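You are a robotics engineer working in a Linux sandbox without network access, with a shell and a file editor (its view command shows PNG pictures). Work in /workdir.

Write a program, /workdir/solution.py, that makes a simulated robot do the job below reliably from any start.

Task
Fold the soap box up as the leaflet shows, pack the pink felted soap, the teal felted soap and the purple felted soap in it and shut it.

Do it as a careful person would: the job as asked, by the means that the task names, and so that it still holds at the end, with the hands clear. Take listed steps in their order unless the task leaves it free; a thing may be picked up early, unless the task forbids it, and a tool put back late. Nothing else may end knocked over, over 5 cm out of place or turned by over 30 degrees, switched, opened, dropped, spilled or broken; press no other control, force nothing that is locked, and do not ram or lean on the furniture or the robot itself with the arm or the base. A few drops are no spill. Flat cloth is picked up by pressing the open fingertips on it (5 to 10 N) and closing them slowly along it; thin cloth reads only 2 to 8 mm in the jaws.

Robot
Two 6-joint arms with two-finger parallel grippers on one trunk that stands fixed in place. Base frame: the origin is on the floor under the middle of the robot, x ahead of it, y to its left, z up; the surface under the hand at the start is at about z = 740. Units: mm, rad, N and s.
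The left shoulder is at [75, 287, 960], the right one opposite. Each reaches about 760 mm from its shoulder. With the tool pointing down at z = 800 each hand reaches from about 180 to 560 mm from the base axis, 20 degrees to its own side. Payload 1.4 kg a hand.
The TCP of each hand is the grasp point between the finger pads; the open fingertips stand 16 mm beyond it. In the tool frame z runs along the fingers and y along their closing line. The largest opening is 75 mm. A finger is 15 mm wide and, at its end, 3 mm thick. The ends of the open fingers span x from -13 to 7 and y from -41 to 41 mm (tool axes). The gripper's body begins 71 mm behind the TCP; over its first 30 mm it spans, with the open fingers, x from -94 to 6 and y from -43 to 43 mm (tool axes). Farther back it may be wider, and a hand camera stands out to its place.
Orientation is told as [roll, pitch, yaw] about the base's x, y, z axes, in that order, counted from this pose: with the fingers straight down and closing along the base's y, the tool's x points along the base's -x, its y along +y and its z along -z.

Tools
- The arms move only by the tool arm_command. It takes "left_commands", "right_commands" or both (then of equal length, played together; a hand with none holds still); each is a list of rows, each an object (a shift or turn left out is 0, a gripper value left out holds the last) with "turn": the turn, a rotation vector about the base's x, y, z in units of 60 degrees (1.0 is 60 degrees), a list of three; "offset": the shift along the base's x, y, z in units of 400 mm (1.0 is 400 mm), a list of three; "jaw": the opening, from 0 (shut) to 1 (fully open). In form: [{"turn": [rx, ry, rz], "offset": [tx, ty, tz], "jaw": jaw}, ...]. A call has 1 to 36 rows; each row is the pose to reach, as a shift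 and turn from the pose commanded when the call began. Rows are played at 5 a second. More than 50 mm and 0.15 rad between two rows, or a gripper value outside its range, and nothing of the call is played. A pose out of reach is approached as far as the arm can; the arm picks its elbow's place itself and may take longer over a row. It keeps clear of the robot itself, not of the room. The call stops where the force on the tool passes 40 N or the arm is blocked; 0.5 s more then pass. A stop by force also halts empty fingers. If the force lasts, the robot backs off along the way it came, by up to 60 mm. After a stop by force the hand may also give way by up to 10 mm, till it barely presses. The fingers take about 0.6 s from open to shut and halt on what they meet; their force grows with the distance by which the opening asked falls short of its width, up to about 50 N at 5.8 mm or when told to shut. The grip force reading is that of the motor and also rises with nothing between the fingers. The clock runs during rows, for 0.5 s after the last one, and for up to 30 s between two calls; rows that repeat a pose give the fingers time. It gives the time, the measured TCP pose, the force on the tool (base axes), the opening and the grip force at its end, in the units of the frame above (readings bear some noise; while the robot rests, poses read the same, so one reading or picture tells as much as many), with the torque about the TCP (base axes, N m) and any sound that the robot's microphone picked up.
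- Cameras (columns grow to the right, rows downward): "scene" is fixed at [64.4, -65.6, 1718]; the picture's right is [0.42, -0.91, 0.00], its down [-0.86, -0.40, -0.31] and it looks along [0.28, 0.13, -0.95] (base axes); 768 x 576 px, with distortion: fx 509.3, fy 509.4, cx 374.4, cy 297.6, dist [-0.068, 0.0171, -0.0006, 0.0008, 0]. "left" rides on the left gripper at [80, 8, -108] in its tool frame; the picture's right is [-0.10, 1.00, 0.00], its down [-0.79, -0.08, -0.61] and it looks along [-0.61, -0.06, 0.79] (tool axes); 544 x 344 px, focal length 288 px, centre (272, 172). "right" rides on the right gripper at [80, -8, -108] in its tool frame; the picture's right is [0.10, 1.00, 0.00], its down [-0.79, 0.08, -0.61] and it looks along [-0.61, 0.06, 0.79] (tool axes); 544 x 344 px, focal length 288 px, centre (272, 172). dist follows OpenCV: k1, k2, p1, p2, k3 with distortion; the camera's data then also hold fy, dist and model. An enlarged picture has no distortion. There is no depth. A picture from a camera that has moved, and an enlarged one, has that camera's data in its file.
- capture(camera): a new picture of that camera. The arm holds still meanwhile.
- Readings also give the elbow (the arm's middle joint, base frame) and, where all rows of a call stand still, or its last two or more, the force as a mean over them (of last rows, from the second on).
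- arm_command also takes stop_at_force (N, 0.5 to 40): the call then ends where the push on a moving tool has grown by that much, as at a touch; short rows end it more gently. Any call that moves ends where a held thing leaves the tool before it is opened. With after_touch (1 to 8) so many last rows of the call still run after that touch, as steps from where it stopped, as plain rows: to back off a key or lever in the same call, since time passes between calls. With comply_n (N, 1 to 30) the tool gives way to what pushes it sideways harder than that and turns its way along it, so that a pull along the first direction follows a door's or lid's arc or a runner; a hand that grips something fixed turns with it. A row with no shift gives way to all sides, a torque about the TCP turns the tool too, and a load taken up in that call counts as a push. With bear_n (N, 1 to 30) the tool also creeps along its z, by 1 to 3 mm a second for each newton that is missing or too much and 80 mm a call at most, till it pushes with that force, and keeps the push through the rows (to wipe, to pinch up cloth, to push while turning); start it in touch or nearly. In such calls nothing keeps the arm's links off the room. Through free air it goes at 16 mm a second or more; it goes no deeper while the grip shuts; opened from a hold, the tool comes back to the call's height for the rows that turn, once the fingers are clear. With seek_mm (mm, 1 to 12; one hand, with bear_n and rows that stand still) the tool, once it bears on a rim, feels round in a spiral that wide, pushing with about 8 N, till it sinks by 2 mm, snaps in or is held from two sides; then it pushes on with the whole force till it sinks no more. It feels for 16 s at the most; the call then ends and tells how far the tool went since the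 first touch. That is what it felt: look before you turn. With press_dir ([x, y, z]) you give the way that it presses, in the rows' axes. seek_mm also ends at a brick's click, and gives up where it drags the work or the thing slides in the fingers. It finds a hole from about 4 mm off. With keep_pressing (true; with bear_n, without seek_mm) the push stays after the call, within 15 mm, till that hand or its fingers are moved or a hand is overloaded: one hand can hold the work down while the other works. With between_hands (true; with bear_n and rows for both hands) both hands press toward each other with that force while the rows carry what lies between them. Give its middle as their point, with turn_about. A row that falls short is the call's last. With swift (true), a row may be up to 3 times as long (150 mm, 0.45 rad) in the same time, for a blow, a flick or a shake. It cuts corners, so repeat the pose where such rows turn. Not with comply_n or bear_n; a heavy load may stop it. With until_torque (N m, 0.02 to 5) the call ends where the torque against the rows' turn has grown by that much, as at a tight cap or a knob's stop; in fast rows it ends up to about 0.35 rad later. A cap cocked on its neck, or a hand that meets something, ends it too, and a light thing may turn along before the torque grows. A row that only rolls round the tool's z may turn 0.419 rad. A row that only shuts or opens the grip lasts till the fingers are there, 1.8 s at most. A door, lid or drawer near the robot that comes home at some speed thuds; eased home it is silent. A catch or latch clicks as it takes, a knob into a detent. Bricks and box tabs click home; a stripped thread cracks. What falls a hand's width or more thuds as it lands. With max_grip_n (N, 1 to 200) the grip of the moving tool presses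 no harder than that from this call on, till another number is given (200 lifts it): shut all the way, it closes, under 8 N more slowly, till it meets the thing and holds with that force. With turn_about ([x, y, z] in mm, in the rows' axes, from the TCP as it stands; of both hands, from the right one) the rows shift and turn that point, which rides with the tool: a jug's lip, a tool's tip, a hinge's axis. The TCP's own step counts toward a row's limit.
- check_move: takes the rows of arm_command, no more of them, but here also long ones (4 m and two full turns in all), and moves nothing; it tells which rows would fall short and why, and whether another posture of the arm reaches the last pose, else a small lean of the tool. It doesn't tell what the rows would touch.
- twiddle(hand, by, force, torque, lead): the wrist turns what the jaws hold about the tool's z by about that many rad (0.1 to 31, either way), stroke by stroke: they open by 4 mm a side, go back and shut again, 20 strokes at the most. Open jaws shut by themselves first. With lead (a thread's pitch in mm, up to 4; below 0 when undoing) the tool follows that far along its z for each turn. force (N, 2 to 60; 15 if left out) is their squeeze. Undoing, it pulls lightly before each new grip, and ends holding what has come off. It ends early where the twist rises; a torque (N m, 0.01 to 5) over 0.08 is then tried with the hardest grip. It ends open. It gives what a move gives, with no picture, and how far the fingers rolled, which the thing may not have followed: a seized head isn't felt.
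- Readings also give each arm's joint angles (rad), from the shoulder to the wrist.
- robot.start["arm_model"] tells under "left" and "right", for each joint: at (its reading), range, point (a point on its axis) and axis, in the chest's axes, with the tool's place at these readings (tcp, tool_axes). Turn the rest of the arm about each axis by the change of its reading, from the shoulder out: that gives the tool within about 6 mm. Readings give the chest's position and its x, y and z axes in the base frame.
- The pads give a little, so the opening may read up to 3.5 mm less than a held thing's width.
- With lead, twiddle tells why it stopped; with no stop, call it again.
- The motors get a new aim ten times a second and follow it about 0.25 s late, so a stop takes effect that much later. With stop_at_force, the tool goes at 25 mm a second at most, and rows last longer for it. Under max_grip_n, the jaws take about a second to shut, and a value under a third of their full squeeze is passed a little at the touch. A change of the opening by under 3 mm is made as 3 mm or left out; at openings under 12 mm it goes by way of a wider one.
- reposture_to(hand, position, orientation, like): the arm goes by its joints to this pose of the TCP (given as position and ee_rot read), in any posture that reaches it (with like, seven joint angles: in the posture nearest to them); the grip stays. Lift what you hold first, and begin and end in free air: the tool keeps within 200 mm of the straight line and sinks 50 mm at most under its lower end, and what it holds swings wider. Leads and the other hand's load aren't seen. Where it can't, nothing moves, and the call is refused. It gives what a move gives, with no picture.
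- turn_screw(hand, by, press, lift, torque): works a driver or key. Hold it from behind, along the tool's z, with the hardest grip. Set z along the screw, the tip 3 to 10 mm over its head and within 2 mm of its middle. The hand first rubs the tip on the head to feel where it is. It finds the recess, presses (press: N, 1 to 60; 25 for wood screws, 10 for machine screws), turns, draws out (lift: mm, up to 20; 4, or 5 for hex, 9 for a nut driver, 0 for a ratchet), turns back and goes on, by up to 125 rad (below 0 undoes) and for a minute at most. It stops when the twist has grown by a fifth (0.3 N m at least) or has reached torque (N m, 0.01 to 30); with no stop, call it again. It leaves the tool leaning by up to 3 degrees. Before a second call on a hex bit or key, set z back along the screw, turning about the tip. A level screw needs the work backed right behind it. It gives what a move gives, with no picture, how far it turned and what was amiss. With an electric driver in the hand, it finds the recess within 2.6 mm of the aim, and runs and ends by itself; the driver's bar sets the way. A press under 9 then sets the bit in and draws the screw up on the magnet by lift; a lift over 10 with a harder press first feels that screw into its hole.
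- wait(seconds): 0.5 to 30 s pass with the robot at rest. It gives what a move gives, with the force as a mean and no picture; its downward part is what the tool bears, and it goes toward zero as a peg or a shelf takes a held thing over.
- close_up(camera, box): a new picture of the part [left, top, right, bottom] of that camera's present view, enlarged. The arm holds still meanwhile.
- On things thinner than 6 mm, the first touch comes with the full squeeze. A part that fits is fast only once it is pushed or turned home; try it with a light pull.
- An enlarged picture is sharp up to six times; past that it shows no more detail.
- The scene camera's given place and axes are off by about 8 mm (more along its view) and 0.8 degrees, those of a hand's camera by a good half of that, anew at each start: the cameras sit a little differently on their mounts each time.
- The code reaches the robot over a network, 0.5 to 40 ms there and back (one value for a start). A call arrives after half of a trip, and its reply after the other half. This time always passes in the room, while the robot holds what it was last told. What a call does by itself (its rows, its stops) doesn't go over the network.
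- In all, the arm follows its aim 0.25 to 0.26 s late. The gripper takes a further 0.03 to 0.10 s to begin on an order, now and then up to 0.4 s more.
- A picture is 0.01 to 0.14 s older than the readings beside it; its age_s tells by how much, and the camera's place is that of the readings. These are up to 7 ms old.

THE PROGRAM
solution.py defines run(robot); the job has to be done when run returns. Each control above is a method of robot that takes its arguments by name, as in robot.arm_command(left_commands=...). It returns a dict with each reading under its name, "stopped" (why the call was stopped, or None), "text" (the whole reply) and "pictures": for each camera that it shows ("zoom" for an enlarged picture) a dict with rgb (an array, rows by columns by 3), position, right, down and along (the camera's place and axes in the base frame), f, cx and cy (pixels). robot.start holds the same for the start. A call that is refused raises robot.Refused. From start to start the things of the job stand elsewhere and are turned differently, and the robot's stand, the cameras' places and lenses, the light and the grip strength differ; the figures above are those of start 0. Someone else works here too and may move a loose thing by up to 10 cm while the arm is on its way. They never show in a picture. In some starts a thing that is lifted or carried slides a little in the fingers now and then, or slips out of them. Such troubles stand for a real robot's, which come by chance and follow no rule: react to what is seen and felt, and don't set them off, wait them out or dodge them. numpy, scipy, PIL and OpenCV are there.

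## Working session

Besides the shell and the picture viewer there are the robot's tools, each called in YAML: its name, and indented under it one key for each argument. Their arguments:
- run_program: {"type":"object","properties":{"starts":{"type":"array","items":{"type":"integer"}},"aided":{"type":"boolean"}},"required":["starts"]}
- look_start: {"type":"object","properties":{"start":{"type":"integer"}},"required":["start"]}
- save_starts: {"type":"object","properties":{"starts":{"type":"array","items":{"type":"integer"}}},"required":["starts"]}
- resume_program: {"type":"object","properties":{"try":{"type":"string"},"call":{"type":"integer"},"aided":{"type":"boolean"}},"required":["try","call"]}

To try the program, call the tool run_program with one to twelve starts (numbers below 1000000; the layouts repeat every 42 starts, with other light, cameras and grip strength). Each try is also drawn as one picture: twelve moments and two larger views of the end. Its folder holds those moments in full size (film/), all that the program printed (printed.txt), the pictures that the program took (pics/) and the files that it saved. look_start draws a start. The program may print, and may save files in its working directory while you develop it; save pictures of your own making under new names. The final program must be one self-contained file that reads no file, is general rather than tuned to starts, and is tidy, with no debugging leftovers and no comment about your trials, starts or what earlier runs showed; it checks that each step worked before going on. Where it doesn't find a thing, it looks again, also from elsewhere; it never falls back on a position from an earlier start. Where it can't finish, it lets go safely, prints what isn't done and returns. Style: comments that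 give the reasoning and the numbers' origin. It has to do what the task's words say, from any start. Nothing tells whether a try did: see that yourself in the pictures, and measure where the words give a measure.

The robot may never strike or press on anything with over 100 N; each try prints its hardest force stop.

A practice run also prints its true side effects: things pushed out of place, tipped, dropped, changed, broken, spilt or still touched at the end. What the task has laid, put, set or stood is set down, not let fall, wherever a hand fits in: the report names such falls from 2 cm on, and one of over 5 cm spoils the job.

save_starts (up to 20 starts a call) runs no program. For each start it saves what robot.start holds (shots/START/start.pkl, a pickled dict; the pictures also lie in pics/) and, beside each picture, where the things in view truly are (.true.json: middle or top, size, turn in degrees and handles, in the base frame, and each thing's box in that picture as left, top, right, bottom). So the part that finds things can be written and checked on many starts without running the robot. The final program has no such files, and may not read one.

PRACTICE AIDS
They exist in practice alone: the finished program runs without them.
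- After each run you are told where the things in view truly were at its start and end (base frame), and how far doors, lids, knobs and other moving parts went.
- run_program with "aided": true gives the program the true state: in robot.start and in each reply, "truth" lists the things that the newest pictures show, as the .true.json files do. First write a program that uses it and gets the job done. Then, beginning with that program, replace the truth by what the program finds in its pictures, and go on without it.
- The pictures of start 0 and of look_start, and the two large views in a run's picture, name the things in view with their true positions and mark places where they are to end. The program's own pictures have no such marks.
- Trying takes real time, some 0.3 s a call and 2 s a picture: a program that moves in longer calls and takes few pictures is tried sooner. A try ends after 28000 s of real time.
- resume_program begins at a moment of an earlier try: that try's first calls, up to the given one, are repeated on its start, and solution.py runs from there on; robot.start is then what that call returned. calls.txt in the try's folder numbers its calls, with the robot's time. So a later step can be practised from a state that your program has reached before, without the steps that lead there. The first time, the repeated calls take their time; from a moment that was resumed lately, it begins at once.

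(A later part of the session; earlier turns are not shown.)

run_program:
  starts: [238,239,240,241,242,245,246,248,249,250,223,228]
  aided: false

```text
start 238: the program ran to its end; ended at 1937 s after 1018 calls; force stops 0; side effects: none; picture: runs/103_start238/film.png
truly, at the start (base frame, mm): soap box middle [393.0, 34.0, 741.0], turned 3.0 degrees; pink felted soap middle [742.0, -239.0, 755.0], turned 96.0 degrees; soap box inside top [393.0, 36.0, 743.0], turned 3.0 degrees; teal felted soap middle [657.0, -248.0, 755.0], turned 96.0 degrees; purple felted soap middle [573.0, -256.0, 755.0], turned 96.0 degrees; soap box left side middle [283.0, 28.0, 741.0], turned to -0.0 degrees (shut 90.0, open 0.0); soap box left back ear middle [277.0, 138.0, 741.0], turned to 0.0 degrees (shut 90.0, open 0.0); soap box back wall middle [387.0, 144.0, 741.0], turned to -0.0 degrees (shut 90.0, open 0.0); soap box left front ear middle [290.0, -84.0, 741.0], turned to -0.0 degrees (shut 90.0, open 0.0); soap box inner wall middle [402.0, -129.0, 741.0], turned to 0.0 degrees (shut 90.0, open 0.0); soap box left lid wing middle [281.0, 247.0, 741.0], turned to 0.0 degrees (shut 90.0, open 0.0); soap box front wall middle [399.0, -76.0, 741.0], turned to -0.0 degrees (shut 90.0, open 0.0); soap box wall top middle [401.0, -103.0, 741.0], turned to -0.0 degrees (shut 90.0, open 0.0); soap box lid middle [381.0, 249.0, 741.0], turned to 0.0 degrees (shut 90.0, open 0.0); soap box right side middle [503.0, 41.0, 741.0], turned to 0.0 degrees (shut 90.0, open 0.0); soap box right back ear middle [497.0, 150.0, 741.0], turned to 0.0 degrees (shut 90.0, open 0.0)
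truly, at the end (base frame, mm): soap box middle [406.0, 99.0, 741.0], turned -4.0 degrees; soap box inside top [406.0, 101.0, 743.0], turned -4.0 degrees; soap box left back ear middle [351.0, 186.0, 765.0], turned to 90.4 degrees (shut 90.0, open 0.0); soap box back wall middle [412.0, 187.0, 765.0], turned to 87.5 degrees (shut 90.0, open 0.0)
truly, parts that move: soap box left side turns from 90 (shut) to 0 (open) degrees: -0 at the start, -0 to 142.5 on the way, 89.4 at the end; soap box left back ear turns from 90 (shut) to 0 (open) degrees: 0 at the start, -18.1 to 166.3 on the way, 90.4 at the end; soap box back wall turns from 90 (shut) to 0 (open) degrees: -0 at the start, -1.4 to 90.8 on the way, 87.5 at the end; soap box left front ear turns from 90 (shut) to 0 (open) degrees: -0 at the start, -18.2 to 144.2 on the way, 89.6 at the end; soap box inner wall turns from 90 (shut) to 0 (open) degrees: 0 at the start, 0 to 124.7 on the way, 91.3 at the end; soap box left lid wing turns from 90 (shut) to 0 (open) degrees: 0 at the start, 0 to 165.7 on the way, 98.6 at the end; soap box front wall turns from 90 (shut) to 0 (open) degrees: -0 at the start, -0.1 to 90.9 on the way, 89.4 at the end; soap box wall top turns from 90 (shut) to 0 (open) degrees: -0 at the start, -0.8 to 88.9 on the way, 87.8 at the end
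The box is folded, packed and shut.

start 239: the program ran to its end; ended at 1723 s after 915 calls; force stops 0; side effects: none; picture: runs/103_start239/film.png
truly, at the start (base frame, mm): soap box middle [406.0, 71.0, 741.0], turned 9.0 degrees; pink felted soap middle [526.0, -221.0, 755.0], turned -103.0 degrees; soap box inside top [406.0, 73.0, 743.0], turned 9.0 degrees; teal felted soap middle [609.0, -240.0, 755.0], turned -103.0 degrees; purple felted soap middle [691.0, -259.0, 755.0], turned -103.0 degrees; soap box left side middle [297.0, 54.0, 741.0], turned to 0.0 degrees (shut 90.0, open 0.0); soap box left front ear middle [314.0, -57.0, 741.0], turned to -0.0 degrees (shut 90.0, open 0.0); soap box left back ear middle [281.0, 163.0, 741.0], turned to 0.0 degrees (shut 90.0, open 0.0); soap box front wall middle [423.0, -38.0, 741.0], turned to -0.0 degrees (shut 90.0, open 0.0); soap box back wall middle [389.0, 180.0, 741.0], turned to -0.0 degrees (shut 90.0, open 0.0); soap box wall top middle [427.0, -64.0, 741.0], turned to -0.0 degrees (shut 90.0, open 0.0); soap box inner wall middle [431.0, -90.0, 741.0], turned to 0.0 degrees (shut 90.0, open 0.0); soap box left lid wing middle [274.0, 272.0, 741.0], turned to 0.0 degrees (shut 90.0, open 0.0); soap box right side middle [515.0, 88.0, 741.0], turned to 0.0 degrees (shut 90.0, open 0.0); soap box lid middle [373.0, 284.0, 741.0], turned to 0.0 degrees (shut 90.0, open 0.0); soap box right front ear middle [532.0, -23.0, 741.0], turned to -0.0 degrees (shut 90.0, open 0.0)
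truly, at the end (base frame, mm): soap box middle [400.0, 144.0, 741.0], turned -11.0 degrees; pink felted soap middle [412.0, 185.0, 754.0], turned 170.0 degrees; soap box inside top [401.0, 146.0, 743.0], turned -11.0 degrees; teal felted soap middle [430.0, 110.0, 754.0], turned -98.0 degrees; purple felted soap middle [361.0, 126.0, 754.0], turned -103.0 degrees; soap box left back ear middle [357.0, 236.0, 765.0], turned to 92.2 degrees (shut 90.0, open 0.0); soap box back wall middle [417.0, 230.0, 765.0], turned to 87.7 degrees (shut 90.0, open 0.0); soap box left lid wing middle [322.0, 164.0, 769.0], turned to 93.4 degrees (shut 90.0, open 0.0); soap box left side middle [315.0, 161.0, 765.0], turned to 89.5 degrees (shut 90.0, open 0.0); soap box lid middle [402.0, 151.0, 787.0], turned to 93.3 degrees (shut 90.0, open 0.0); soap box right back ear middle [475.0, 213.0, 765.0], turned to 92.1 degrees (shut 90.0, open 0.0)
truly, parts that move: soap box left side turns from 90 (shut) to 0 (open) degrees: 0 at the start, 0 to 141.2 on the way, 89.5 at the end; soap box left front ear turns from 90 (shut) to 0 (open) degrees: -0 at the start, -14 to 144.1 on the way, 89.6 at the end; soap box left back ear turns from 90 (shut) to 0 (open) degrees: 0 at the start, -14 to 161.8 on the way, 92.2 at the end; soap box front wall turns from 90 (shut) to 0 (open) degrees: -0 at the start, -0.1 to 91.1 on the way, 89.5 at the end; soap box back wall turns from 90 (shut) to 0 (open) degrees: -0 at the start, -0.9 to 90.6 on the way, 87.7 at the end; soap box wall top turns from 90 (shut) to 0 (open) degrees: -0 at the start, -0 to 80.8 on the way, 79 at the end; soap box inner wall turns from 90 (shut) to 0 (open) degrees: 0 at the start, 0 to 124.8 on the way, 100 at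 the end; soap box left lid wing turns from 90 (shut) to 0 (open) degrees: 0 at the start, 0 to 157.8 on the way, 93.4 at the end
The box is folded, packed and shut.

start 240: the program ran to its end; ended at 2285 s after 1152 calls; force stops 3, the hardest at 40 N; side effects: none; picture: runs/103_start240/film.png
truly, at the start (base frame, mm): soap box middle [346.0, 91.0, 741.0], turned 2.0 degrees; pink felted soap middle [259.0, -189.0, 755.0], turned -97.0 degrees; soap box inside top [346.0, 93.0, 743.0], turned 2.0 degrees; teal felted soap middle [343.0, -200.0, 755.0], turned -97.0 degrees; purple felted soap middle [427.0, -211.0, 755.0], turned -97.0 degrees; soap box left side middle [236.0, 87.0, 741.0], turned to 0.0 degrees (shut 90.0, open 0.0); soap box front wall middle [350.0, -19.0, 741.0], turned to -0.0 degrees (shut 90.0, open 0.0); soap tray middle [343.0, -200.0, 746.0], turned -97.0 degrees; soap box wall top middle [351.0, -46.0, 741.0], turned to -0.0 degrees (shut 90.0, open 0.0); soap box back wall middle [343.0, 201.0, 741.0], turned to -0.0 degrees (shut 90.0, open 0.0); soap box right side middle [456.0, 95.0, 741.0], turned to 0.0 degrees (shut 90.0, open 0.0); soap box left back ear middle [233.0, 197.0, 741.0], turned to 0.0 degrees (shut 90.0, open 0.0); soap box inner wall middle [352.0, -73.0, 741.0], turned to 0.0 degrees (shut 90.0, open 0.0); soap box right front ear middle [460.0, -18.0, 741.0], turned to -0.0 degrees (shut 90.0, open 0.0); soap box right back ear middle [452.0, 204.0, 741.0], turned to 0.0 degrees (shut 90.0, open 0.0); soap box lid middle [339.0, 306.0, 741.0], turned to 0.0 degrees (shut 90.0, open 0.0)
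truly, at the end (base frame, mm): soap box middle [355.0, 137.0, 741.0], turned 2.0 degrees; pink felted soap middle [347.0, 182.0, 754.0], turned 2.0 degrees; soap box inside top [355.0, 139.0, 743.0], turned 2.0 degrees; soap tray middle [343.0, -200.0, 746.0], turned -97.0 degrees; napkin basket middle [570.0, -510.0, 765.0], turned -90.0 degrees
truly, parts that move: soap box left side turns from 90 (shut) to 0 (open) degrees: 0 at the start, 0 to 142 on the way, 89.7 at the end; soap box front wall turns from 90 (shut) to 0 (open) degrees: -0 at the start, -0.2 to 90.8 on the way, 89.5 at the end; soap box wall top turns from 90 (shut) to 0 (open) degrees: -0 at the start, -0.5 to 80.7 on the way, 78.9 at the end; soap box back wall turns from 90 (shut) to 0 (open) degrees: -0 at the start, -0.8 to 90.8 on the way, 88.3 at the end; soap box right side turns from 90 (shut) to 0 (open) degrees: 0 at the start, 0 to 139.7 on the way, 89.8 at the end; soap box left back ear turns from 90 (shut) to 0 (open) degrees: 0 at the start, -16.8 to 166.3 on the way, 96.7 at the end; soap box inner wall turns from 90 (shut) to 0 (open) degrees: 0 at the start, 0 to 125.4 on the way, 100.1 at the end; soap box right front ear turns from 90 (shut) to 0 (open) degrees: -0 at the start, -11 to 135.6 on the way, 89.6 at the end
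The box is folded, packed and shut.

start 241: the program ran to its end; ended at 2019 s after 1061 calls; force stops 0; side effects: none; picture: runs/103_start241/film.png
truly, at the start (base frame, mm): soap box middle [363.0, 178.0, 741.0], turned -10.0 degrees; pink felted soap middle [452.0, -161.0, 755.0], turned -83.0 degrees; soap box inside top [364.0, 179.0, 743.0], turned -10.0 degrees; teal felted soap middle [537.0, -151.0, 755.0], turned -83.0 degrees; purple felted soap middle [621.0, -140.0, 755.0], turned -83.0 degrees; soap box left side middle [255.0, 197.0, 741.0], turned to 0.0 degrees (shut 90.0, open 0.0); soap box back wall middle [382.0, 286.0, 741.0], turned to -0.0 degrees (shut 90.0, open 0.0); soap box front wall middle [344.0, 69.0, 741.0], turned to -0.0 degrees (shut 90.0, open 0.0); soap box right side middle [472.0, 159.0, 741.0], turned to 0.0 degrees (shut 90.0, open 0.0); soap box wall top middle [340.0, 43.0, 741.0], turned to -0.0 degrees (shut 90.0, open 0.0); soap box left front ear middle [236.0, 86.0, 741.0], turned to -0.0 degrees (shut 90.0, open 0.0); soap box right back ear middle [491.0, 267.0, 741.0], turned to 0.0 degrees (shut 90.0, open 0.0); soap box inner wall middle [335.0, 16.0, 741.0], turned to 0.0 degrees (shut 90.0, open 0.0); soap box right front ear middle [452.0, 48.0, 741.0], turned to -0.0 degrees (shut 90.0, open 0.0); leaflet middle [633.0, 224.0, 888.0], turned -87.0 degrees; soap box lid middle [401.0, 390.0, 741.0], turned to 0.0 degrees (shut 90.0, open 0.0)
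truly, at the end (base frame, mm): soap box middle [366.0, 121.0, 741.0], turned 2.0 degrees; soap box inside top [366.0, 122.0, 743.0], turned 2.0 degrees; napkin basket middle [570.0, -460.0, 765.0], turned -90.0 degrees; soap box left back ear middle [303.0, 201.0, 765.0], turned to 92.2 degrees (shut 90.0, open 0.0)
truly, parts that move: soap box left side turns from 90 (shut) to 0 (open) degrees: 0 at the start, 0 to 140.6 on the way, 89.6 at the end; soap box back wall turns from 90 (shut) to 0 (open) degrees: -0 at the start, -0.7 to 90.7 on the way, 87.7 at the end; soap box front wall turns from 90 (shut) to 0 (open) degrees: -0 at the start, -0.1 to 91.4 on the way, 89.5 at the end; soap box right side turns from 90 (shut) to 0 (open) degrees: 0 at the start, 0 to 138.9 on the way, 89.6 at the end; soap box wall top turns from 90 (shut) to 0 (open) degrees: -0 at the start, -0 to 80.6 on the way, 78.6 at the end; soap box left front ear turns from 90 (shut) to 0 (open) degrees: -0 at the start, -12.7 to 146.1 on the way, 89.6 at the end; soap box right back ear turns from 90 (shut) to 0 (open) degrees: 0 at the start, -9.3 to 167.8 on the way, 92.2 at the end; soap box inner wall turns from 90 (shut) to 0 (open) degrees: 0 at the start, 0 to 126.3 on the way, 100.4 at the end
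The box is folded, packed and shut.

start 242: the program ran to its end; ended at 2131 s after 1133 calls; force stops 0; side effects: none; picture: runs/103_start242/film.png
truly, at the start (base frame, mm): soap box middle [350.0, 131.0, 741.0], turned 1.0 degrees; pink felted soap middle [482.0, -149.0, 755.0], turned 86.0 degrees; soap box inside top [350.0, 133.0, 743.0], turned 1.0 degrees; teal felted soap middle [398.0, -144.0, 755.0], turned 86.0 degrees; purple felted soap middle [313.0, -138.0, 755.0], turned 86.0 degrees; soap tray middle [398.0, -144.0, 746.0], turned 86.0 degrees; soap box left side middle [239.0, 129.0, 741.0], turned to 0.0 degrees (shut 90.0, open 0.0); soap box inner wall middle [353.0, -33.0, 741.0], turned to 0.0 degrees (shut 90.0, open 0.0); soap box back wall middle [347.0, 241.0, 741.0], turned to -0.0 degrees (shut 90.0, open 0.0); soap box left back ear middle [237.0, 238.0, 741.0], turned to 0.0 degrees (shut 90.0, open 0.0); soap box wall top middle [352.0, -6.0, 741.0], turned to -0.0 degrees (shut 90.0, open 0.0); soap box left front ear middle [242.0, 16.0, 741.0], turned to -0.0 degrees (shut 90.0, open 0.0); soap box front wall middle [352.0, 21.0, 741.0], turned to -0.0 degrees (shut 90.0, open 0.0); soap box right side middle [460.0, 133.0, 741.0], turned to 0.0 degrees (shut 90.0, open 0.0); soap box right back ear middle [457.0, 243.0, 741.0], turned to 0.0 degrees (shut 90.0, open 0.0); soap box lid middle [345.0, 346.0, 741.0], turned to 0.0 degrees (shut 90.0, open 0.0)
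truly, at the end (base frame, mm): soap box middle [389.0, 131.0, 741.0], turned -4.0 degrees; pink felted soap middle [351.0, 103.0, 754.0], turned 86.0 degrees; soap box inside top [389.0, 132.0, 743.0], turned -4.0 degrees; purple felted soap middle [390.0, 174.0, 754.0], turned 175.0 degrees; soap box left back ear middle [334.0, 216.0, 765.0], turned to 92.7 degrees (shut 90.0, open 0.0); soap box back wall middle [395.0, 218.0, 765.0], turned to 87.8 degrees (shut 90.0, open 0.0); napkin basket middle [520.0, -410.0, 765.0], turned -90.0 degrees; soap box left lid wing middle [308.0, 140.0, 769.0], turned to 92.7 degrees (shut 90.0, open 0.0); soap box left side middle [302.0, 136.0, 765.0], turned to 89.5 degrees (shut 90.0, open 0.0); soap box right back ear middle [454.0, 208.0, 765.0], turned to 92.7 degrees (shut 90.0, open 0.0); soap box lid middle [389.0, 137.0, 787.0], turned to 93.4 degrees (shut 90.0, open 0.0)
truly, parts that move: soap box left side turns from 90 (shut) to 0 (open) degrees: 0 at the start, 0 to 138.7 on the way, 89.5 at the end; soap box inner wall turns from 90 (shut) to 0 (open) degrees: 0 at the start, -0.2 to 123.9 on the way, 99.9 at the end; soap box back wall turns from 90 (shut) to 0 (open) degrees: -0 at the start, -0.2 to 90.6 on the way, 87.8 at the end; soap box left back ear turns from 90 (shut) to 0 (open) degrees: 0 at the start, -8.9 to 159.6 on the way, 92.7 at the end; soap box wall top turns from 90 (shut) to 0 (open) degrees: -0 at the start, -1.3 to 79.4 on the way, 79.1 at the end; soap box left front ear turns from 90 (shut) to 0 (open) degrees: -0 at the start, -8.9 to 149 on the way, 89.6 at the end; soap box front wall turns from 90 (shut) to 0 (open) degrees: -0 at the start, -0.1 to 91.9 on the way, 89.5 at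 the end; soap box right side turns from 90 (shut) to 0 (open) degrees: 0 at the start, 0 to 139.3 on the way, 89.5 at the end
The box is folded, packed and shut.

start 245: the program ran to its end; ended at 1840 s after 977 calls; force stops 1, the hardest at 40 N; side effects: none; picture: runs/103_start245/film.png
truly, at the start (base frame, mm): soap box middle [421.0, 87.0, 741.0], turned 14.0 degrees; pink felted soap middle [425.0, -246.0, 755.0], turned 60.0 degrees; soap box inside top [420.0, 88.0, 743.0], turned 14.0 degrees; teal felted soap middle [351.0, -204.0, 755.0], turned 60.0 degrees; purple felted soap middle [278.0, -162.0, 755.0], turned 60.0 degrees; soap tray middle [351.0, -204.0, 746.0], turned 60.0 degrees; soap box left side middle [314.0, 61.0, 741.0], turned to 0.0 degrees (shut 90.0, open 0.0); soap box left back ear middle [288.0, 167.0, 741.0], turned to 0.0 degrees (shut 90.0, open 0.0); soap box back wall middle [395.0, 194.0, 741.0], turned to -0.0 degrees (shut 90.0, open 0.0); soap box left front ear middle [341.0, -49.0, 741.0], turned to -0.0 degrees (shut 90.0, open 0.0); soap box inner wall middle [460.0, -72.0, 741.0], turned to 0.0 degrees (shut 90.0, open 0.0); soap box front wall middle [447.0, -20.0, 741.0], turned to -0.0 degrees (shut 90.0, open 0.0); soap box wall top middle [453.0, -46.0, 741.0], turned to -0.0 degrees (shut 90.0, open 0.0); soap box left lid wing middle [272.0, 275.0, 741.0], turned to 0.0 degrees (shut 90.0, open 0.0); soap box right side middle [528.0, 113.0, 741.0], turned to 0.0 degrees (shut 90.0, open 0.0); soap box lid middle [370.0, 296.0, 741.0], turned to 0.0 degrees (shut 90.0, open 0.0)
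truly, at the end (base frame, mm): soap box middle [376.0, 127.0, 741.0], turned -1.0 degrees; soap box inside top [376.0, 129.0, 743.0], turned -1.0 degrees; purple felted soap middle [378.0, 169.0, 754.0], turned 178.0 degrees; soap box left back ear middle [316.0, 210.0, 765.0], turned to 92.6 degrees (shut 90.0, open 0.0); soap box back wall middle [377.0, 213.0, 765.0], turned to 90.5 degrees (shut 90.0, open 0.0); soap tray middle [351.0, -204.0, 746.0], turned 60.0 degrees; soap box right back ear middle [437.0, 208.0, 765.0], turned to 92.7 degrees (shut 90.0, open 0.0); soap box left lid wing middle [297.0, 130.0, 767.0], turned to 99.0 degrees (shut 90.0, open 0.0); soap box left side middle [289.0, 128.0, 765.0], turned to 89.5 degrees (shut 90.0, open 0.0); napkin basket middle [570.0, -510.0, 765.0], turned -90.0 degrees
truly, parts that move: soap box left side turns from 90 (shut) to 0 (open) degrees: 0 at the start, 0 to 140.1 on the way, 89.5 at the end; soap box left back ear turns from 90 (shut) to 0 (open) degrees: 0 at the start, -11.6 to 163.4 on the way, 92.6 at the end; soap box back wall turns from 90 (shut) to 0 (open) degrees: -0 at the start, -0.3 to 90.7 on the way, 90.5 at the end; soap box left front ear turns from 90 (shut) to 0 (open) degrees: -0 at the start, -11.7 to 142.6 on the way, 89.6 at the end; soap box inner wall turns from 90 (shut) to 0 (open) degrees: 0 at the start, 0 to 123.8 on the way, 100.3 at the end; soap box front wall turns from 90 (shut) to 0 (open) degrees: -0 at the start, -0.1 to 91.8 on the way, 89.5 at the end; soap box wall top turns from 90 (shut) to 0 (open) degrees: -0 at the start, -0 to 80.7 on the way, 78.7 at the end; soap box left lid wing turns from 90 (shut) to 0 (open) degrees: 0 at the start, 0 to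 166 on the way, 99 at the end
The box is folded, packed and shut.

start 246: the program ran to its end; ended at 2038 s after 1063 calls; force stops 0; side effects: none; picture: runs/103_start246/film.png
truly, at the start (base frame, mm): soap box middle [423.0, 169.0, 741.0], turned 26.0 degrees; pink felted soap middle [416.0, -116.0, 755.0], turned 172.0 degrees; soap box inside top [423.0, 170.0, 743.0], turned 26.0 degrees; teal felted soap middle [405.0, -201.0, 755.0], turned 172.0 degrees; purple felted soap middle [394.0, -285.0, 755.0], turned 172.0 degrees; soap tray middle [405.0, -201.0, 746.0], turned 172.0 degrees; soap box left side middle [324.0, 121.0, 741.0], turned to 0.0 degrees (shut 90.0, open 0.0); soap box left front ear middle [373.0, 20.0, 741.0], turned to -0.0 degrees (shut 90.0, open 0.0); soap box left back ear middle [277.0, 220.0, 741.0], turned to 0.0 degrees (shut 90.0, open 0.0); soap box front wall middle [471.0, 69.0, 741.0], turned to -0.0 degrees (shut 90.0, open 0.0); soap box wall top middle [483.0, 45.0, 741.0], turned to -0.0 degrees (shut 90.0, open 0.0); soap box back wall middle [376.0, 268.0, 741.0], turned to -0.0 degrees (shut 90.0, open 0.0); soap box inner wall middle [494.0, 21.0, 741.0], turned to -0.0 degrees (shut 90.0, open 0.0); soap box left lid wing middle [238.0, 322.0, 741.0], turned to 0.0 degrees (shut 90.0, open 0.0); soap box right side middle [523.0, 216.0, 741.0], turned to -0.0 degrees (shut 90.0, open 0.0); soap box lid middle [330.0, 363.0, 741.0], turned to -0.0 degrees (shut 90.0, open 0.0)
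truly, at the end (base frame, mm): soap box middle [371.0, 183.0, 741.0], turned -18.0 degrees; soap box inside top [371.0, 184.0, 743.0], turned -18.0 degrees; teal felted soap middle [393.0, 144.0, 754.0], turned -108.0 degrees; purple felted soap middle [383.0, 223.0, 754.0], turned 161.0 degrees; soap box left back ear middle [339.0, 280.0, 765.0], turned to 91.9 degrees (shut 90.0, open 0.0); soap box left lid wing middle [296.0, 211.0, 768.0], turned to 95.6 degrees (shut 90.0, open 0.0); soap box left side middle [288.0, 209.0, 765.0], turned to 89.5 degrees (shut 90.0, open 0.0); soap box back wall middle [398.0, 266.0, 765.0], turned to 87.7 degrees (shut 90.0, open 0.0); soap box lid middle [373.0, 189.0, 787.0], turned to 93.6 degrees (shut 90.0, open 0.0); soap box right back ear middle [453.0, 243.0, 765.0], turned to 91.8 degrees (shut 90.0, open 0.0); soap box left front ear middle [290.0, 121.0, 765.0], turned to 89.6 degrees (shut 90.0, open 0.0); soap tray middle [405.0, -201.0, 746.0], turned 172.0 degrees
truly, parts that move: soap box left side turns from 90 (shut) to 0 (open) degrees: 0 at the start, 0 to 140.5 on the way, 89.5 at the end; soap box left front ear turns from 90 (shut) to 0 (open) degrees: -0 at the start, -12.6 to 142 on the way, 89.6 at the end; soap box left back ear turns from 90 (shut) to 0 (open) degrees: 0 at the start, -12.6 to 166.9 on the way, 91.9 at the end; soap box front wall turns from 90 (shut) to 0 (open) degrees: -0 at the start, -0.1 to 91.3 on the way, 89.5 at the end; soap box wall top turns from 90 (shut) to 0 (open) degrees: -0 at the start, -0 to 80.4 on the way, 78.4 at the end; soap box back wall turns from 90 (shut) to 0 (open) degrees: -0 at the start, -0.7 to 90.8 on the way, 87.7 at the end; soap box inner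 wall turns from 90 (shut) to 0 (open) degrees: -0 at the start, -0.1 to 125.8 on the way, 100.5 at the end; soap box left lid wing turns from 90 (shut) to 0 (open) degrees: 0 at the start, 0 to 161.5 on the way, 95.6 at the end
The box is folded, packed and shut.

start 248: the program ran to its end; ended at 2360 s after 1280 calls; force stops 1, the hardest at 40 N; side effects: none; picture: runs/103_start248/film.png
truly, at the start (base frame, mm): soap box middle [407.0, 160.0, 741.0], turned 40.0 degrees; pink felted soap middle [302.0, -121.0, 755.0], turned -100.0 degrees; soap box inside top [406.0, 161.0, 743.0], turned 40.0 degrees; teal felted soap middle [385.0, -136.0, 755.0], turned -100.0 degrees; purple felted soap middle [469.0, -151.0, 755.0], turned -100.0 degrees; soap tray middle [385.0, -136.0, 746.0], turned -100.0 degrees; soap box left side middle [322.0, 90.0, 741.0], turned to 0.0 degrees (shut 90.0, open 0.0); soap box left back ear middle [252.0, 174.0, 741.0], turned to 0.0 degrees (shut 90.0, open 0.0); soap box left front ear middle [393.0, 3.0, 741.0], turned to -0.0 degrees (shut 90.0, open 0.0); soap box back wall middle [337.0, 245.0, 741.0], turned to -0.0 degrees (shut 90.0, open 0.0); soap box left lid wing middle [191.0, 264.0, 741.0], turned to 0.0 degrees (shut 90.0, open 0.0); soap box front wall middle [477.0, 75.0, 741.0], turned to -0.0 degrees (shut 90.0, open 0.0); soap box inner wall middle [511.0, 33.0, 741.0], turned to 0.0 degrees (shut 90.0, open 0.0); soap box wall top middle [494.0, 54.0, 741.0], turned to -0.0 degrees (shut 90.0, open 0.0); soap box lid middle [270.0, 326.0, 741.0], turned to -0.0 degrees (shut 90.0, open 0.0); soap box right side middle [492.0, 230.0, 741.0], turned to 0.0 degrees (shut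 90.0, open 0.0)
truly, at the end (base frame, mm): soap box middle [368.0, 89.0, 741.0], turned 3.0 degrees; soap box inside top [368.0, 90.0, 743.0], turned 3.0 degrees; soap box left back ear middle [303.0, 167.0, 765.0], turned to 92.5 degrees (shut 90.0, open 0.0); soap box back wall middle [363.0, 176.0, 765.0], turned to 87.8 degrees (shut 90.0, open 0.0); napkin basket middle [570.0, -460.0, 765.0], turned -90.0 degrees; soap box right back ear middle [424.0, 174.0, 765.0], turned to 92.4 degrees (shut 90.0, open 0.0)
truly, parts that move: soap box left side turns from 90 (shut) to 0 (open) degrees: 0 at the start, 0 to 140.6 on the way, 89.6 at the end; soap box left back ear turns from 90 (shut) to 0 (open) degrees: 0 at the start, -12.8 to 166.2 on the way, 92.5 at the end; soap box left front ear turns from 90 (shut) to 0 (open) degrees: -0 at the start, -12.8 to 135.7 on the way, 89.6 at the end; soap box back wall turns from 90 (shut) to 0 (open) degrees: -0 at the start, -1.1 to 90.7 on the way, 87.8 at the end; soap box left lid wing turns from 90 (shut) to 0 (open) degrees: 0 at the start, 0 to 158.2 on the way, 93.8 at the end; soap box front wall turns from 90 (shut) to 0 (open) degrees: -0 at the start, -0.1 to 92.5 on the way, 89.5 at the end; soap box inner wall turns from 90 (shut) to 0 (open) degrees: 0 at the start, -1 to 125.1 on the way, 98.9 at the end; soap box wall top turns from 90 (shut) to 0 (open) degrees: -0 at the start, -1.7 to 82 on the way, 80.1 at the end
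The box is folded, packed and shut.

start 249: the program ran to its end; ended at 1702 s after 889 calls; force stops 1, the hardest at 40 N; side effects: none; picture: runs/103_start249/film.png
truly, at the start (base frame, mm): soap box middle [448.0, 188.0, 741.0], turned 7.0 degrees; pink felted soap middle [385.0, -114.0, 755.0], turned -99.0 degrees; soap box inside top [448.0, 189.0, 743.0], turned 7.0 degrees; teal felted soap middle [469.0, -126.0, 755.0], turned -99.0 degrees; purple felted soap middle [553.0, -139.0, 755.0], turned -99.0 degrees; soap tray middle [469.0, -126.0, 746.0], turned -99.0 degrees; soap box left side middle [339.0, 174.0, 741.0], turned to 0.0 degrees (shut 90.0, open 0.0); soap box left front ear middle [353.0, 63.0, 741.0], turned to -0.0 degrees (shut 90.0, open 0.0); soap box left back ear middle [326.0, 283.0, 741.0], turned to 0.0 degrees (shut 90.0, open 0.0); soap box front wall middle [461.0, 78.0, 741.0], turned to -0.0 degrees (shut 90.0, open 0.0); soap box inner wall middle [468.0, 25.0, 741.0], turned to 0.0 degrees (shut 90.0, open 0.0); soap box wall top middle [465.0, 52.0, 741.0], turned to -0.0 degrees (shut 90.0, open 0.0); soap box back wall middle [435.0, 297.0, 741.0], turned to -0.0 degrees (shut 90.0, open 0.0); soap box right side middle [558.0, 201.0, 741.0], turned to 0.0 degrees (shut 90.0, open 0.0); soap box left lid wing middle [323.0, 392.0, 741.0], turned to 0.0 degrees (shut 90.0, open 0.0); soap box right front ear middle [571.0, 89.0, 741.0], turned to -0.0 degrees (shut 90.0, open 0.0)
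truly, at the end (base frame, mm): soap box middle [381.0, 121.0, 741.0], turned -2.0 degrees; soap box inside top [382.0, 123.0, 743.0], turned -2.0 degrees
truly, parts that move: soap box left side turns from 90 (shut) to 0 (open) degrees: 0 at the start, 0 to 142.1 on the way, 89.5 at the end; soap box left front ear turns from 90 (shut) to 0 (open) degrees: -0 at the start, -17.1 to 144.2 on the way, 89.6 at the end; soap box left back ear turns from 90 (shut) to 0 (open) degrees: 0 at the start, -17 to 165.3 on the way, 91.1 at the end; soap box front wall turns from 90 (shut) to 0 (open) degrees: -0 at the start, -0.1 to 91 on the way, 89.4 at the end; soap box inner wall turns from 90 (shut) to 0 (open) degrees: 0 at the start, -0.1 to 124.4 on the way, 90.1 at the end; soap box wall top turns from 90 (shut) to 0 (open) degrees: -0 at the start, -0 to 90.7 on the way, 89 at the end; soap box back wall turns from 90 (shut) to 0 (open) degrees: -0 at the start, -1.4 to 90.7 on the way, 87.6 at the end; soap box right side turns from 90 (shut) to 0 (open) degrees: 0 at the start, 0 to 140.4 on the way, 89.5 at the end
The box is folded, packed and shut.

start 250: the program ran to its end; ended at 1666 s after 863 calls; force stops 0; side effects: none; picture: runs/103_start250/film.png
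truly, at the start (base frame, mm): soap box middle [418.0, 165.0, 741.0], turned 11.0 degrees; pink felted soap middle [532.0, -182.0, 755.0], turned 97.0 degrees; soap box inside top [418.0, 167.0, 743.0], turned 11.0 degrees; teal felted soap middle [448.0, -192.0, 755.0], turned 97.0 degrees; purple felted soap middle [364.0, -202.0, 755.0], turned 97.0 degrees; soap box left side middle [310.0, 144.0, 741.0], turned to 0.0 degrees (shut 90.0, open 0.0); soap box left front ear middle [332.0, 33.0, 741.0], turned to -0.0 degrees (shut 90.0, open 0.0); soap box left back ear middle [289.0, 251.0, 741.0], turned to 0.0 degrees (shut 90.0, open 0.0); soap box front wall middle [439.0, 57.0, 741.0], turned to -0.0 degrees (shut 90.0, open 0.0); soap box wall top middle [444.0, 30.0, 741.0], turned to -0.0 degrees (shut 90.0, open 0.0); soap box back wall middle [397.0, 273.0, 741.0], turned to -0.0 degrees (shut 90.0, open 0.0); soap box inner wall middle [449.0, 4.0, 741.0], turned to 0.0 degrees (shut 90.0, open 0.0); soap box right side middle [526.0, 186.0, 741.0], turned to 0.0 degrees (shut 90.0, open 0.0); soap box right front ear middle [547.0, 76.0, 741.0], turned to -0.0 degrees (shut 90.0, open 0.0); soap box left lid wing middle [277.0, 360.0, 741.0], turned to 0.0 degrees (shut 90.0, open 0.0); soap box right back ear middle [505.0, 294.0, 741.0], turned to 0.0 degrees (shut 90.0, open 0.0)
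truly, at the end (base frame, mm): soap box middle [386.0, 124.0, 741.0], turned -6.0 degrees; soap box inside top [386.0, 126.0, 743.0], turned -6.0 degrees; soap box left back ear middle [334.0, 212.0, 765.0], turned to 92.2 degrees (shut 90.0, open 0.0); soap box back wall middle [394.0, 211.0, 765.0], turned to 87.6 degrees (shut 90.0, open 0.0); soap box left lid wing middle [308.0, 136.0, 770.0], turned to 99.1 degrees (shut 90.0, open 0.0); soap box left side middle [300.0, 133.0, 765.0], turned to 89.5 degrees (shut 90.0, open 0.0); soap box right back ear middle [454.0, 200.0, 765.0], turned to 92.0 degrees (shut 90.0, open 0.0); soap box lid middle [387.0, 131.0, 788.0], turned to 92.7 degrees (shut 90.0, open 0.0)
truly, parts that move: soap box left side turns from 90 (shut) to 0 (open) degrees: 0 at the start, 0 to 142.6 on the way, 89.5 at the end; soap box left front ear turns from 90 (shut) to 0 (open) degrees: -0 at the start, -18.4 to 149.8 on the way, 89.6 at the end; soap box left back ear turns from 90 (shut) to 0 (open) degrees: 0 at the start, -18.4 to 171.2 on the way, 92.2 at the end; soap box front wall turns from 90 (shut) to 0 (open) degrees: -0 at the start, -0.1 to 91.1 on the way, 89.4 at the end; soap box wall top turns from 90 (shut) to 0 (open) degrees: -0 at the start, -0 to 87.2 on the way, 86.7 at the end; soap box back wall turns from 90 (shut) to 0 (open) degrees: -0 at the start, -0.3 to 90.7 on the way, 87.6 at the end; soap box inner wall turns from 90 (shut) to 0 (open) degrees: 0 at the start, -0.1 to 124 on the way, 92.4 at the end; soap box right side turns from 90 (shut) to 0 (open) degrees: 0 at the start, 0 to 138.7 on the way, 89.5 at the end
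The box is folded, packed and shut.

start 223: the program ran to its end; ended at 1885 s after 1034 calls; force stops 0; side effects: none; picture: runs/103_start223/film.png
truly, at the start (base frame, mm): soap box middle [420.0, 207.0, 741.0], turned 7.0 degrees; pink felted soap middle [362.0, -72.0, 755.0], turned -97.0 degrees; soap box inside top [419.0, 209.0, 743.0], turned 7.0 degrees; teal felted soap middle [446.0, -82.0, 755.0], turned -97.0 degrees; purple felted soap middle [531.0, -92.0, 755.0], turned -97.0 degrees; soap box left side middle [310.0, 193.0, 741.0], turned to 0.0 degrees (shut 90.0, open 0.0); soap box left back ear middle [297.0, 302.0, 741.0], turned to 0.0 degrees (shut 90.0, open 0.0); soap box back wall middle [405.0, 316.0, 741.0], turned to -0.0 degrees (shut 90.0, open 0.0); soap box left front ear middle [325.0, 81.0, 741.0], turned to -0.0 degrees (shut 90.0, open 0.0); soap box front wall middle [434.0, 97.0, 741.0], turned to -0.0 degrees (shut 90.0, open 0.0); soap box left lid wing middle [292.0, 411.0, 741.0], turned to 0.0 degrees (shut 90.0, open 0.0); soap box wall top middle [437.0, 71.0, 741.0], turned to -0.0 degrees (shut 90.0, open 0.0); soap box lid middle [392.0, 420.0, 741.0], turned to 0.0 degrees (shut 90.0, open 0.0); soap box right side middle [529.0, 221.0, 741.0], turned to 0.0 degrees (shut 90.0, open 0.0); soap box right back ear middle [515.0, 330.0, 741.0], turned to 0.0 degrees (shut 90.0, open 0.0); soap box inner wall middle [440.0, 45.0, 741.0], turned to 0.0 degrees (shut 90.0, open 0.0)
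truly, at the end (base frame, mm): soap box middle [397.0, 206.0, 741.0], turned -7.0 degrees; pink felted soap middle [398.0, 250.0, 754.0], turned -6.0 degrees; soap box inside top [397.0, 208.0, 743.0], turned -7.0 degrees; teal felted soap middle [427.0, 171.0, 754.0], turned -97.0 degrees; purple felted soap middle [357.0, 182.0, 754.0], turned -97.0 degrees; soap box left back ear middle [347.0, 296.0, 765.0], turned to 89.5 degrees (shut 90.0, open 0.0); soap box back wall middle [407.0, 292.0, 765.0], turned to 88.6 degrees (shut 90.0, open 0.0); soap box left lid wing middle [317.0, 219.0, 767.0], turned to 92.9 degrees (shut 90.0, open 0.0); soap box left side middle [311.0, 216.0, 765.0], turned to 89.5 degrees (shut 90.0, open 0.0); soap box lid middle [398.0, 212.0, 785.0], turned to 93.7 degrees (shut 90.0, open 0.0); soap box right back ear middle [466.0, 282.0, 765.0], turned to 89.5 degrees (shut 90.0, open 0.0); soap box left front ear middle [330.0, 130.0, 765.0], turned to 89.6 degrees (shut 90.0, open 0.0)
truly, parts that move: soap box left side turns from 90 (shut) to 0 (open) degrees: 0 at the start, 0 to 140.6 on the way, 89.5 at the end; soap box left back ear turns from 90 (shut) to 0 (open) degrees: 0 at the start, -12.8 to 167.8 on the way, 89.5 at the end; soap box back wall turns from 90 (shut) to 0 (open) degrees: -0 at the start, -0.8 to 90.7 on the way, 88.6 at the end; soap box left front ear turns from 90 (shut) to 0 (open) degrees: -0 at the start, -12.8 to 143.2 on the way, 89.6 at the end; soap box front wall turns from 90 (shut) to 0 (open) degrees: -0 at the start, -0.1 to 91.6 on the way, 89.4 at the end; soap box left lid wing turns from 90 (shut) to 0 (open) degrees: 0 at the start, 0 to 156.5 on the way, 92.9 at the end; soap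 box wall top turns from 90 (shut) to 0 (open) degrees: -0 at the start, -2.3 to 89.2 on the way, 87.5 at the end; soap box lid turns from 90 (shut) to 0 (open) degrees: 0 at the start, -2.5 to 93.7 on the way, 93.7 at the end
The box is folded, packed and shut.

start 228: the program ran to its end; ended at 2058 s after 1106 calls; force stops 0; side effects: none; picture: runs/103_start228/film.png
truly, at the start (base frame, mm): soap box middle [376.0, 223.0, 741.0], turned 6.0 degrees; pink felted soap middle [392.0, -99.0, 755.0], turned -94.0 degrees; soap box inside top [376.0, 225.0, 743.0], turned 6.0 degrees; teal felted soap middle [477.0, -104.0, 755.0], turned -94.0 degrees; purple felted soap middle [562.0, -109.0, 755.0], turned -94.0 degrees; soap box left side middle [266.0, 212.0, 741.0], turned to 0.0 degrees (shut 90.0, open 0.0); soap box front wall middle [387.0, 113.0, 741.0], turned to -0.0 degrees (shut 90.0, open 0.0); soap box left front ear middle [278.0, 100.0, 741.0], turned to -0.0 degrees (shut 90.0, open 0.0); soap box back wall middle [365.0, 333.0, 741.0], turned to -0.0 degrees (shut 90.0, open 0.0); soap box wall top middle [390.0, 87.0, 741.0], turned to -0.0 degrees (shut 90.0, open 0.0); soap box left back ear middle [255.0, 321.0, 741.0], turned to 0.0 degrees (shut 90.0, open 0.0); soap box right side middle [486.0, 234.0, 741.0], turned to 0.0 degrees (shut 90.0, open 0.0); soap box inner wall middle [393.0, 60.0, 741.0], turned to 0.0 degrees (shut 90.0, open 0.0); soap box right front ear middle [497.0, 122.0, 741.0], turned to -0.0 degrees (shut 90.0, open 0.0); leaflet middle [601.0, 267.0, 888.0], turned -90.0 degrees; soap box right back ear middle [474.0, 343.0, 741.0], turned to 0.0 degrees (shut 90.0, open 0.0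)
truly, at the end (base frame, mm): soap box middle [370.0, 87.0, 741.0], turned 8.0 degrees; soap box inside top [369.0, 89.0, 743.0], turned 8.0 degrees; napkin basket middle [520.0, -410.0, 765.0], turned -90.0 degrees
truly, parts that move: soap box left side turns from 90 (shut) to 0 (open) degrees: 0 at the start, 0 to 143.4 on the way, 89.7 at the end; soap box front wall turns from 90 (shut) to 0 (open) degrees: -0 at the start, -0.1 to 90.7 on the way, 89.5 at the end; soap box left front ear turns from 90 (shut) to 0 (open) degrees: -0 at the start, -20.5 to 143.8 on the way, 89.6 at the end; soap box back wall turns from 90 (shut) to 0 (open) degrees: -0 at the start, -0.8 to 90.8 on the way, 88.3 at the end; soap box wall top turns from 90 (shut) to 0 (open) degrees: -0 at the start, -0 to 80.2 on the way, 78.3 at the end; soap box left back ear turns from 90 (shut) to 0 (open) degrees: 0 at the start, -20.4 to 169.4 on the way, 97.2 at the end; soap box right side turns from 90 (shut) to 0 (open) degrees: 0 at the start, 0 to 146.7 on the way, 89.7 at the end; soap box inner wall turns from 90 (shut) to 0 (open) degrees: 0 at the start, 0 to 124.8 on the way, 100.7 at the end
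The box is folded, packed and shut.
```

```bash
cd /workdir; cp solution.py solution_103.py; ls runs/103_start238 runs/103_start238/film; python3 -c "
from PIL import Image
import glob
for f in sorted(glob.glob('runs/103_start238/film/*'))[-3:]: print(f, Image.open(f).size)
print(Image.open('runs/103_start238/film.png').size)"; sed -n '/^FRONT =/,/^LID =/p' src/f_fold.py
```

```text
runs/103_start238:
calls.txt
film
film.png
pics
printed.txt
solution.py

runs/103_start238/film:
00_0s.png
01_70s.png
02_150s.png
03_230s.png
04_449s.png
05_695s.png
06_921s.png
07_1258s.png
08_1664s.png
09_1740s.png
10_1818s.png
11_1937s.png
runs/103_start238/film/09_1740s.png (640, 400)
runs/103_start238/film/10_1818s.png (640, 400)
runs/103_start238/film/11_1937s.png (640, 400)
(1280, 1000)
FRONT = ("front", "top", "inner")
# How the three creases may stand: prised, pinched or carried, sprung back from the slots, or locked.
FRONT_STATES = ([(0, top, 0) for top in between(0, 45)] + [(front, 12, 18) for front in between(0, 72)]
                + [(front, top, 2 * top) for front in between(39, 69) for top in range(16, 45, 5)]
                + [(front, 90, 90) for front in np.arange(84, 97, 1.5)])
# The outer fingertip's height on the wall, the hand's roll outward, the opening and the push inward, as the
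# inner finger takes the inner wall over the top and down. While that passes the ears the push is light:
# each degree that the wall leans in swings them in by eight.
ROLL = [(25, 55, 56, 3.5), (25, 45, 51, 2.5), (26, 30, 44, 2), (27, 15, 38, 2), (27, 5, 33, 3), (24, 0, 26, 4.5),
        (21, 0, 19, 5), (20, 0, 13, 3)]
LOCKED = dict.fromkeys(FRONT + ("near", "far", "near front ear", "far front ear"), 90)


def carry_front(hinge, box, depth, count=20):
    """The pinched inner wall stays upright while it draws the front wall up."""
    return [hinge.tip(box, vec(0, CARD / 2 + depth) + WALL * heading(a) + 7 * heading(a / 2 + 45), 0, 0, 0,
                      heading(a + 90) * min(a / 10, 3)) for a in np.linspace(0, 85, count)]


def on_front(hinge, box, height, roll, opening, force=(0, 0), outside=1.4):
    """The outer fingertip is on the standing front wall, or that far outside it."""
    return hinge.tip(box, (-outside, height), -roll, opening, 1, force)


class Ridge(Press):
    """The middle of the fingertips' 14 mm edge presses on the front wall's top, near one of its ends."""

    def __init__(self, u, tilt, away, twist):
        super().__init__((u, -81, 53), tilt, away, away + twist)
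        _, self.across, self.slope = abs(self.axes(Box((0, 0), 0))[:, 0])

    def pose(self, box, press=0, up=0):
        return Pose(box.world(self.spot) + EZ * up, self.axes(box), force=-EZ * press)


# The top is 7 mm wide. An edge that lies nearly level across it meets its highest line and stays on it.
RIDGES = [Ridge(*way) for way in itertools.product((73, -66), (25, 35, 15, 43), range(30, 151, 15), range(0, 360, 20))]
RIDGES = sorted((way for way in RIDGES if way.across > 0.55 and way.slope < 0.32), key=lambda way: way.slope - way.across / 2)


def plan_front(box, fixtures):
    def poses(hinge):
        return ([hinge.above(box), *carry_front(hinge, box, 25, 3), on_front(hinge, box, *ROLL[0][:3], outside=88)]
                + [on_front(hinge, box, *stage[:3], (4, -7)) for stage in (ROLL[0], ROLL[3], (8, 0, 10))])

    ridge = Partner("left", box.changed(LOCKED), fixtures, RIDGES, 28, NAMES[1:], slice(-1, None))
    return choose(hinges("front", ["right"], leans=(24, -24, 32, -32, 15, -15)), poses, fixtures, 50,
                  [base_holder("left", box, fixtures), ridge], 22)


def raise_front(rig, hinge):
    poses = carry_front(hinge, rig.box, max(stand_up(rig, "right", Hinge("top", 0, hinge.flip, hinge.lean)) - 8, 0))
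    rig.move("right", *poses)
    rig.wait(5)
    truth(rig, 'carried', 'right')  #D
    rig.move("right", *poses[:10:-1], poses[11].pushing())
    draw_out(rig, "right", 30, 60, 0)


def roll_front(rig, hinge):
    """The outer finger pushes the wall up against the ears; the inner one comes over and closes on it.

    Returns whether the inner wall has got down past the ears. One that is creased from an earlier try
    would go down before them, so then the outer finger first stands the wall up by itself.
    """
    box, wall, more, down, creased = rig.box, -1.4, 0, 3, "inner" in rig.flattened

    def stand(height, roll, opening, push, short=0):
        return on_front(hinge, box, height, roll, opening, (push, -down * bool(push)), short - wall)

    start = stand(*ROLL[0][:3], 0, 87)
    rig.travel("right", start.withdrawn(15, 15), jaw=75 if creased else ROLL[0][2])
    rig.move("right", start, speed=8)
    if creased:
        rig.move("right", *(hinge.tip(box, 35 * heading(a) + 1.4 * heading(a - 90), -ROLL[0][1], 75, 1, push * heading(a + 90))
                            for a, push in ((45, 0), (55, 1.5), (70, 2.5), (90, 3))), speed=6)
        truth(rig, f'stood {hinge.felt(rig, "right", 1)}', 'right')  #D
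        rig.move("right", stand(*ROLL[0]), jaw=ROLL[0][2], speed=5)
    # The wrist gives 6 mm to a newton and the tip rises as it does: aimed short of the wall, it would go over the top.
    for k in range(3):
        if k or not creased:
            rig.move("right", stand(*ROLL[0][:3], 0, 22), stand(*ROLL[0]), speed=8)
        short = hinge.felt(rig, "right", 1)[0] - wall
        truth(rig, f'touch {hinge.felt(rig, "right", 1)}', 'right')  #D
        wall = np.clip(wall + short * (short > -2), -5, 10)
        if short < 4:
            break
    for height, roll, opening, push in ROLL[1:]:
        for _ in range(4):
            pose = stand(height, roll, opening, push + more)
            rig.move("right", pose, jaw=opening, rate=3, speed=6)
            inward, up = hinge.felt(rig, "right", 1)
            # The card lifts the hand, and the wall may lean out: both are answered in the next move.
            down = np.clip(-rig.push("right", pose.at)[2], 3, 12 if roll else 16)
            more += inward < wall - 4 and more < 3
            if up < height + 7 and inward > wall - 4:
                break
        truth(rig, f'roll {roll} {opening} {hinge.felt(rig, "right", 1)} {down:.0f} {more}', 'right')  #D
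        if up > 42:
            return False
        if roll < 10:
            rig.flattened.add("inner")
    rig.grip("right", 0, 12, 6)
    # Without the holder, a level push would slide the box away.
    rig.move("right", rig.pose("right", pose.at).pushing(-EZ * 5))
    return rig.opening("right") < 14


def lock_front(rig, ridge):
    """A light grip holds the tabs over their slots, and a press on the wall's top sends them in.

    A hard grip draws the tabs to the slots more surely, but it holds the top up.
    """
    def at(press, up=0):
        pose = ridge.pose(rig.box, press, up)
        return pose.shifted(rig.box.R @ EY * aside, pose.force)

    aside, missed = 0, True
    for press in (22, 28, 28, 28, 28):
        if missed:
            # The roll shifts the box, and the left arm errs in its own way in this posture.
            draw_out(rig, "left", back=40)
            rig.travel("left", at(0, 45))
            rig.belief.angles |= dict(zip(FRONT, (90, 52, 120)))
            rig.unsure, unsure = {}, rig.unsure
            with contextlib.suppress(Mishap):
                rig.observe("left", mm=12)
            rig.unsure = unsure
        # Fingers that slide off the top land hard enough to stop the call.
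        with contextlib.suppress(Mishap):
            rig.move("left", at(0, 10))
            rig.settle("left")
            rig.move("left", at(2), at(press), speed=4)
            truth(rig, f'ridge {press} {rig.box.local(rig.pose("left").x)} {rig.opening("right")}', 'right')  #D
            for opening, force in ((0, 30), (13, 12), (0, 10)):
                if "click" not in rig.heard and rig.box.local(rig.pose("left").x)[2] > 44:
                    rig.grip("right", opening, force, 5)
                    truth(rig, f'jaws {opening} {force} {rig.opening("right")}', 'right')  #D
        _, across, up = rig.box.local(rig.pose("left").x) - ridge.spot
        missed = up < -5 or abs(across - aside) > 5
        if missed:
            aside -= np.clip(across - aside, -3, 3)
            rig.grip("right", 0, 10, 5)
        else:
            rig.move("left", rig.pose("left"), at(0, 10), speed=6)
        if "click" in rig.heard or rig.opening("right") > 14:
            return


def fold_front(rig):
    """The tabs may also stand on the base and hold by friction: only their click tells that they are in."""
    for _ in range(5):
        if rig.box.angles["top"] > 70 and "click" in rig.heard:
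            rig.belief.angles |= LOCKED
            return
        if rig.box.angles["front"] < 15:
            prise_up(rig, "top", 23)
        make_room(rig, lambda box, fixtures: plan_front(box, fixtures).margin)
        _, hand, hinge, (holder, ridge) = feasible(plan_front(rig.box, rig.fixtures), "the front wall")
        # The wrist is bent far for the roll, and its errors in that posture show only in a look from there.
        low = on_front(hinge, rig.box, 85, 50, 75, outside=115)
        if joint_room(q := low.joints(hand)) > 0.03 and rig.clearance(hand, q, rig.obstacles(hand)) > 12:
            hover(rig, hand, low)
        hover(rig, hand, hinge.above(rig.box))
        hold_down(rig, "left", holder)
        rig.unsure[FRONT] = FRONT_STATES
        if rig.box.angles["front"] < 25:
            raise_front(rig, hinge)
            rig.belief.angles |= dict(zip(FRONT, (40, 12, 18)))
        keep(rig, 'raised%d' % rig.robot.n)  #D
        if roll_front(rig, hinge):
            keep(rig, 'rolled%d' % rig.robot.n)  #D
            lock_front(rig, ridge)
        rig.belief.angles |= LOCKED if "click" in rig.heard else dict.fromkeys(FRONT, 90)
        # A wall that is not locked springs back as the jaws open, and would push the box away.
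        draw_out(rig, "right", 30 if "click" in rig.heard else 60, 60, 0)
        draw_out(rig, "left", back=40)
        hover(rig, hand, hinge.above(rig.box), 30)
    raise Mishap("the tabs do not stay in their slots")


# ---------------------------------------------------------------- the back wall and the lid

LID = 163.5
```

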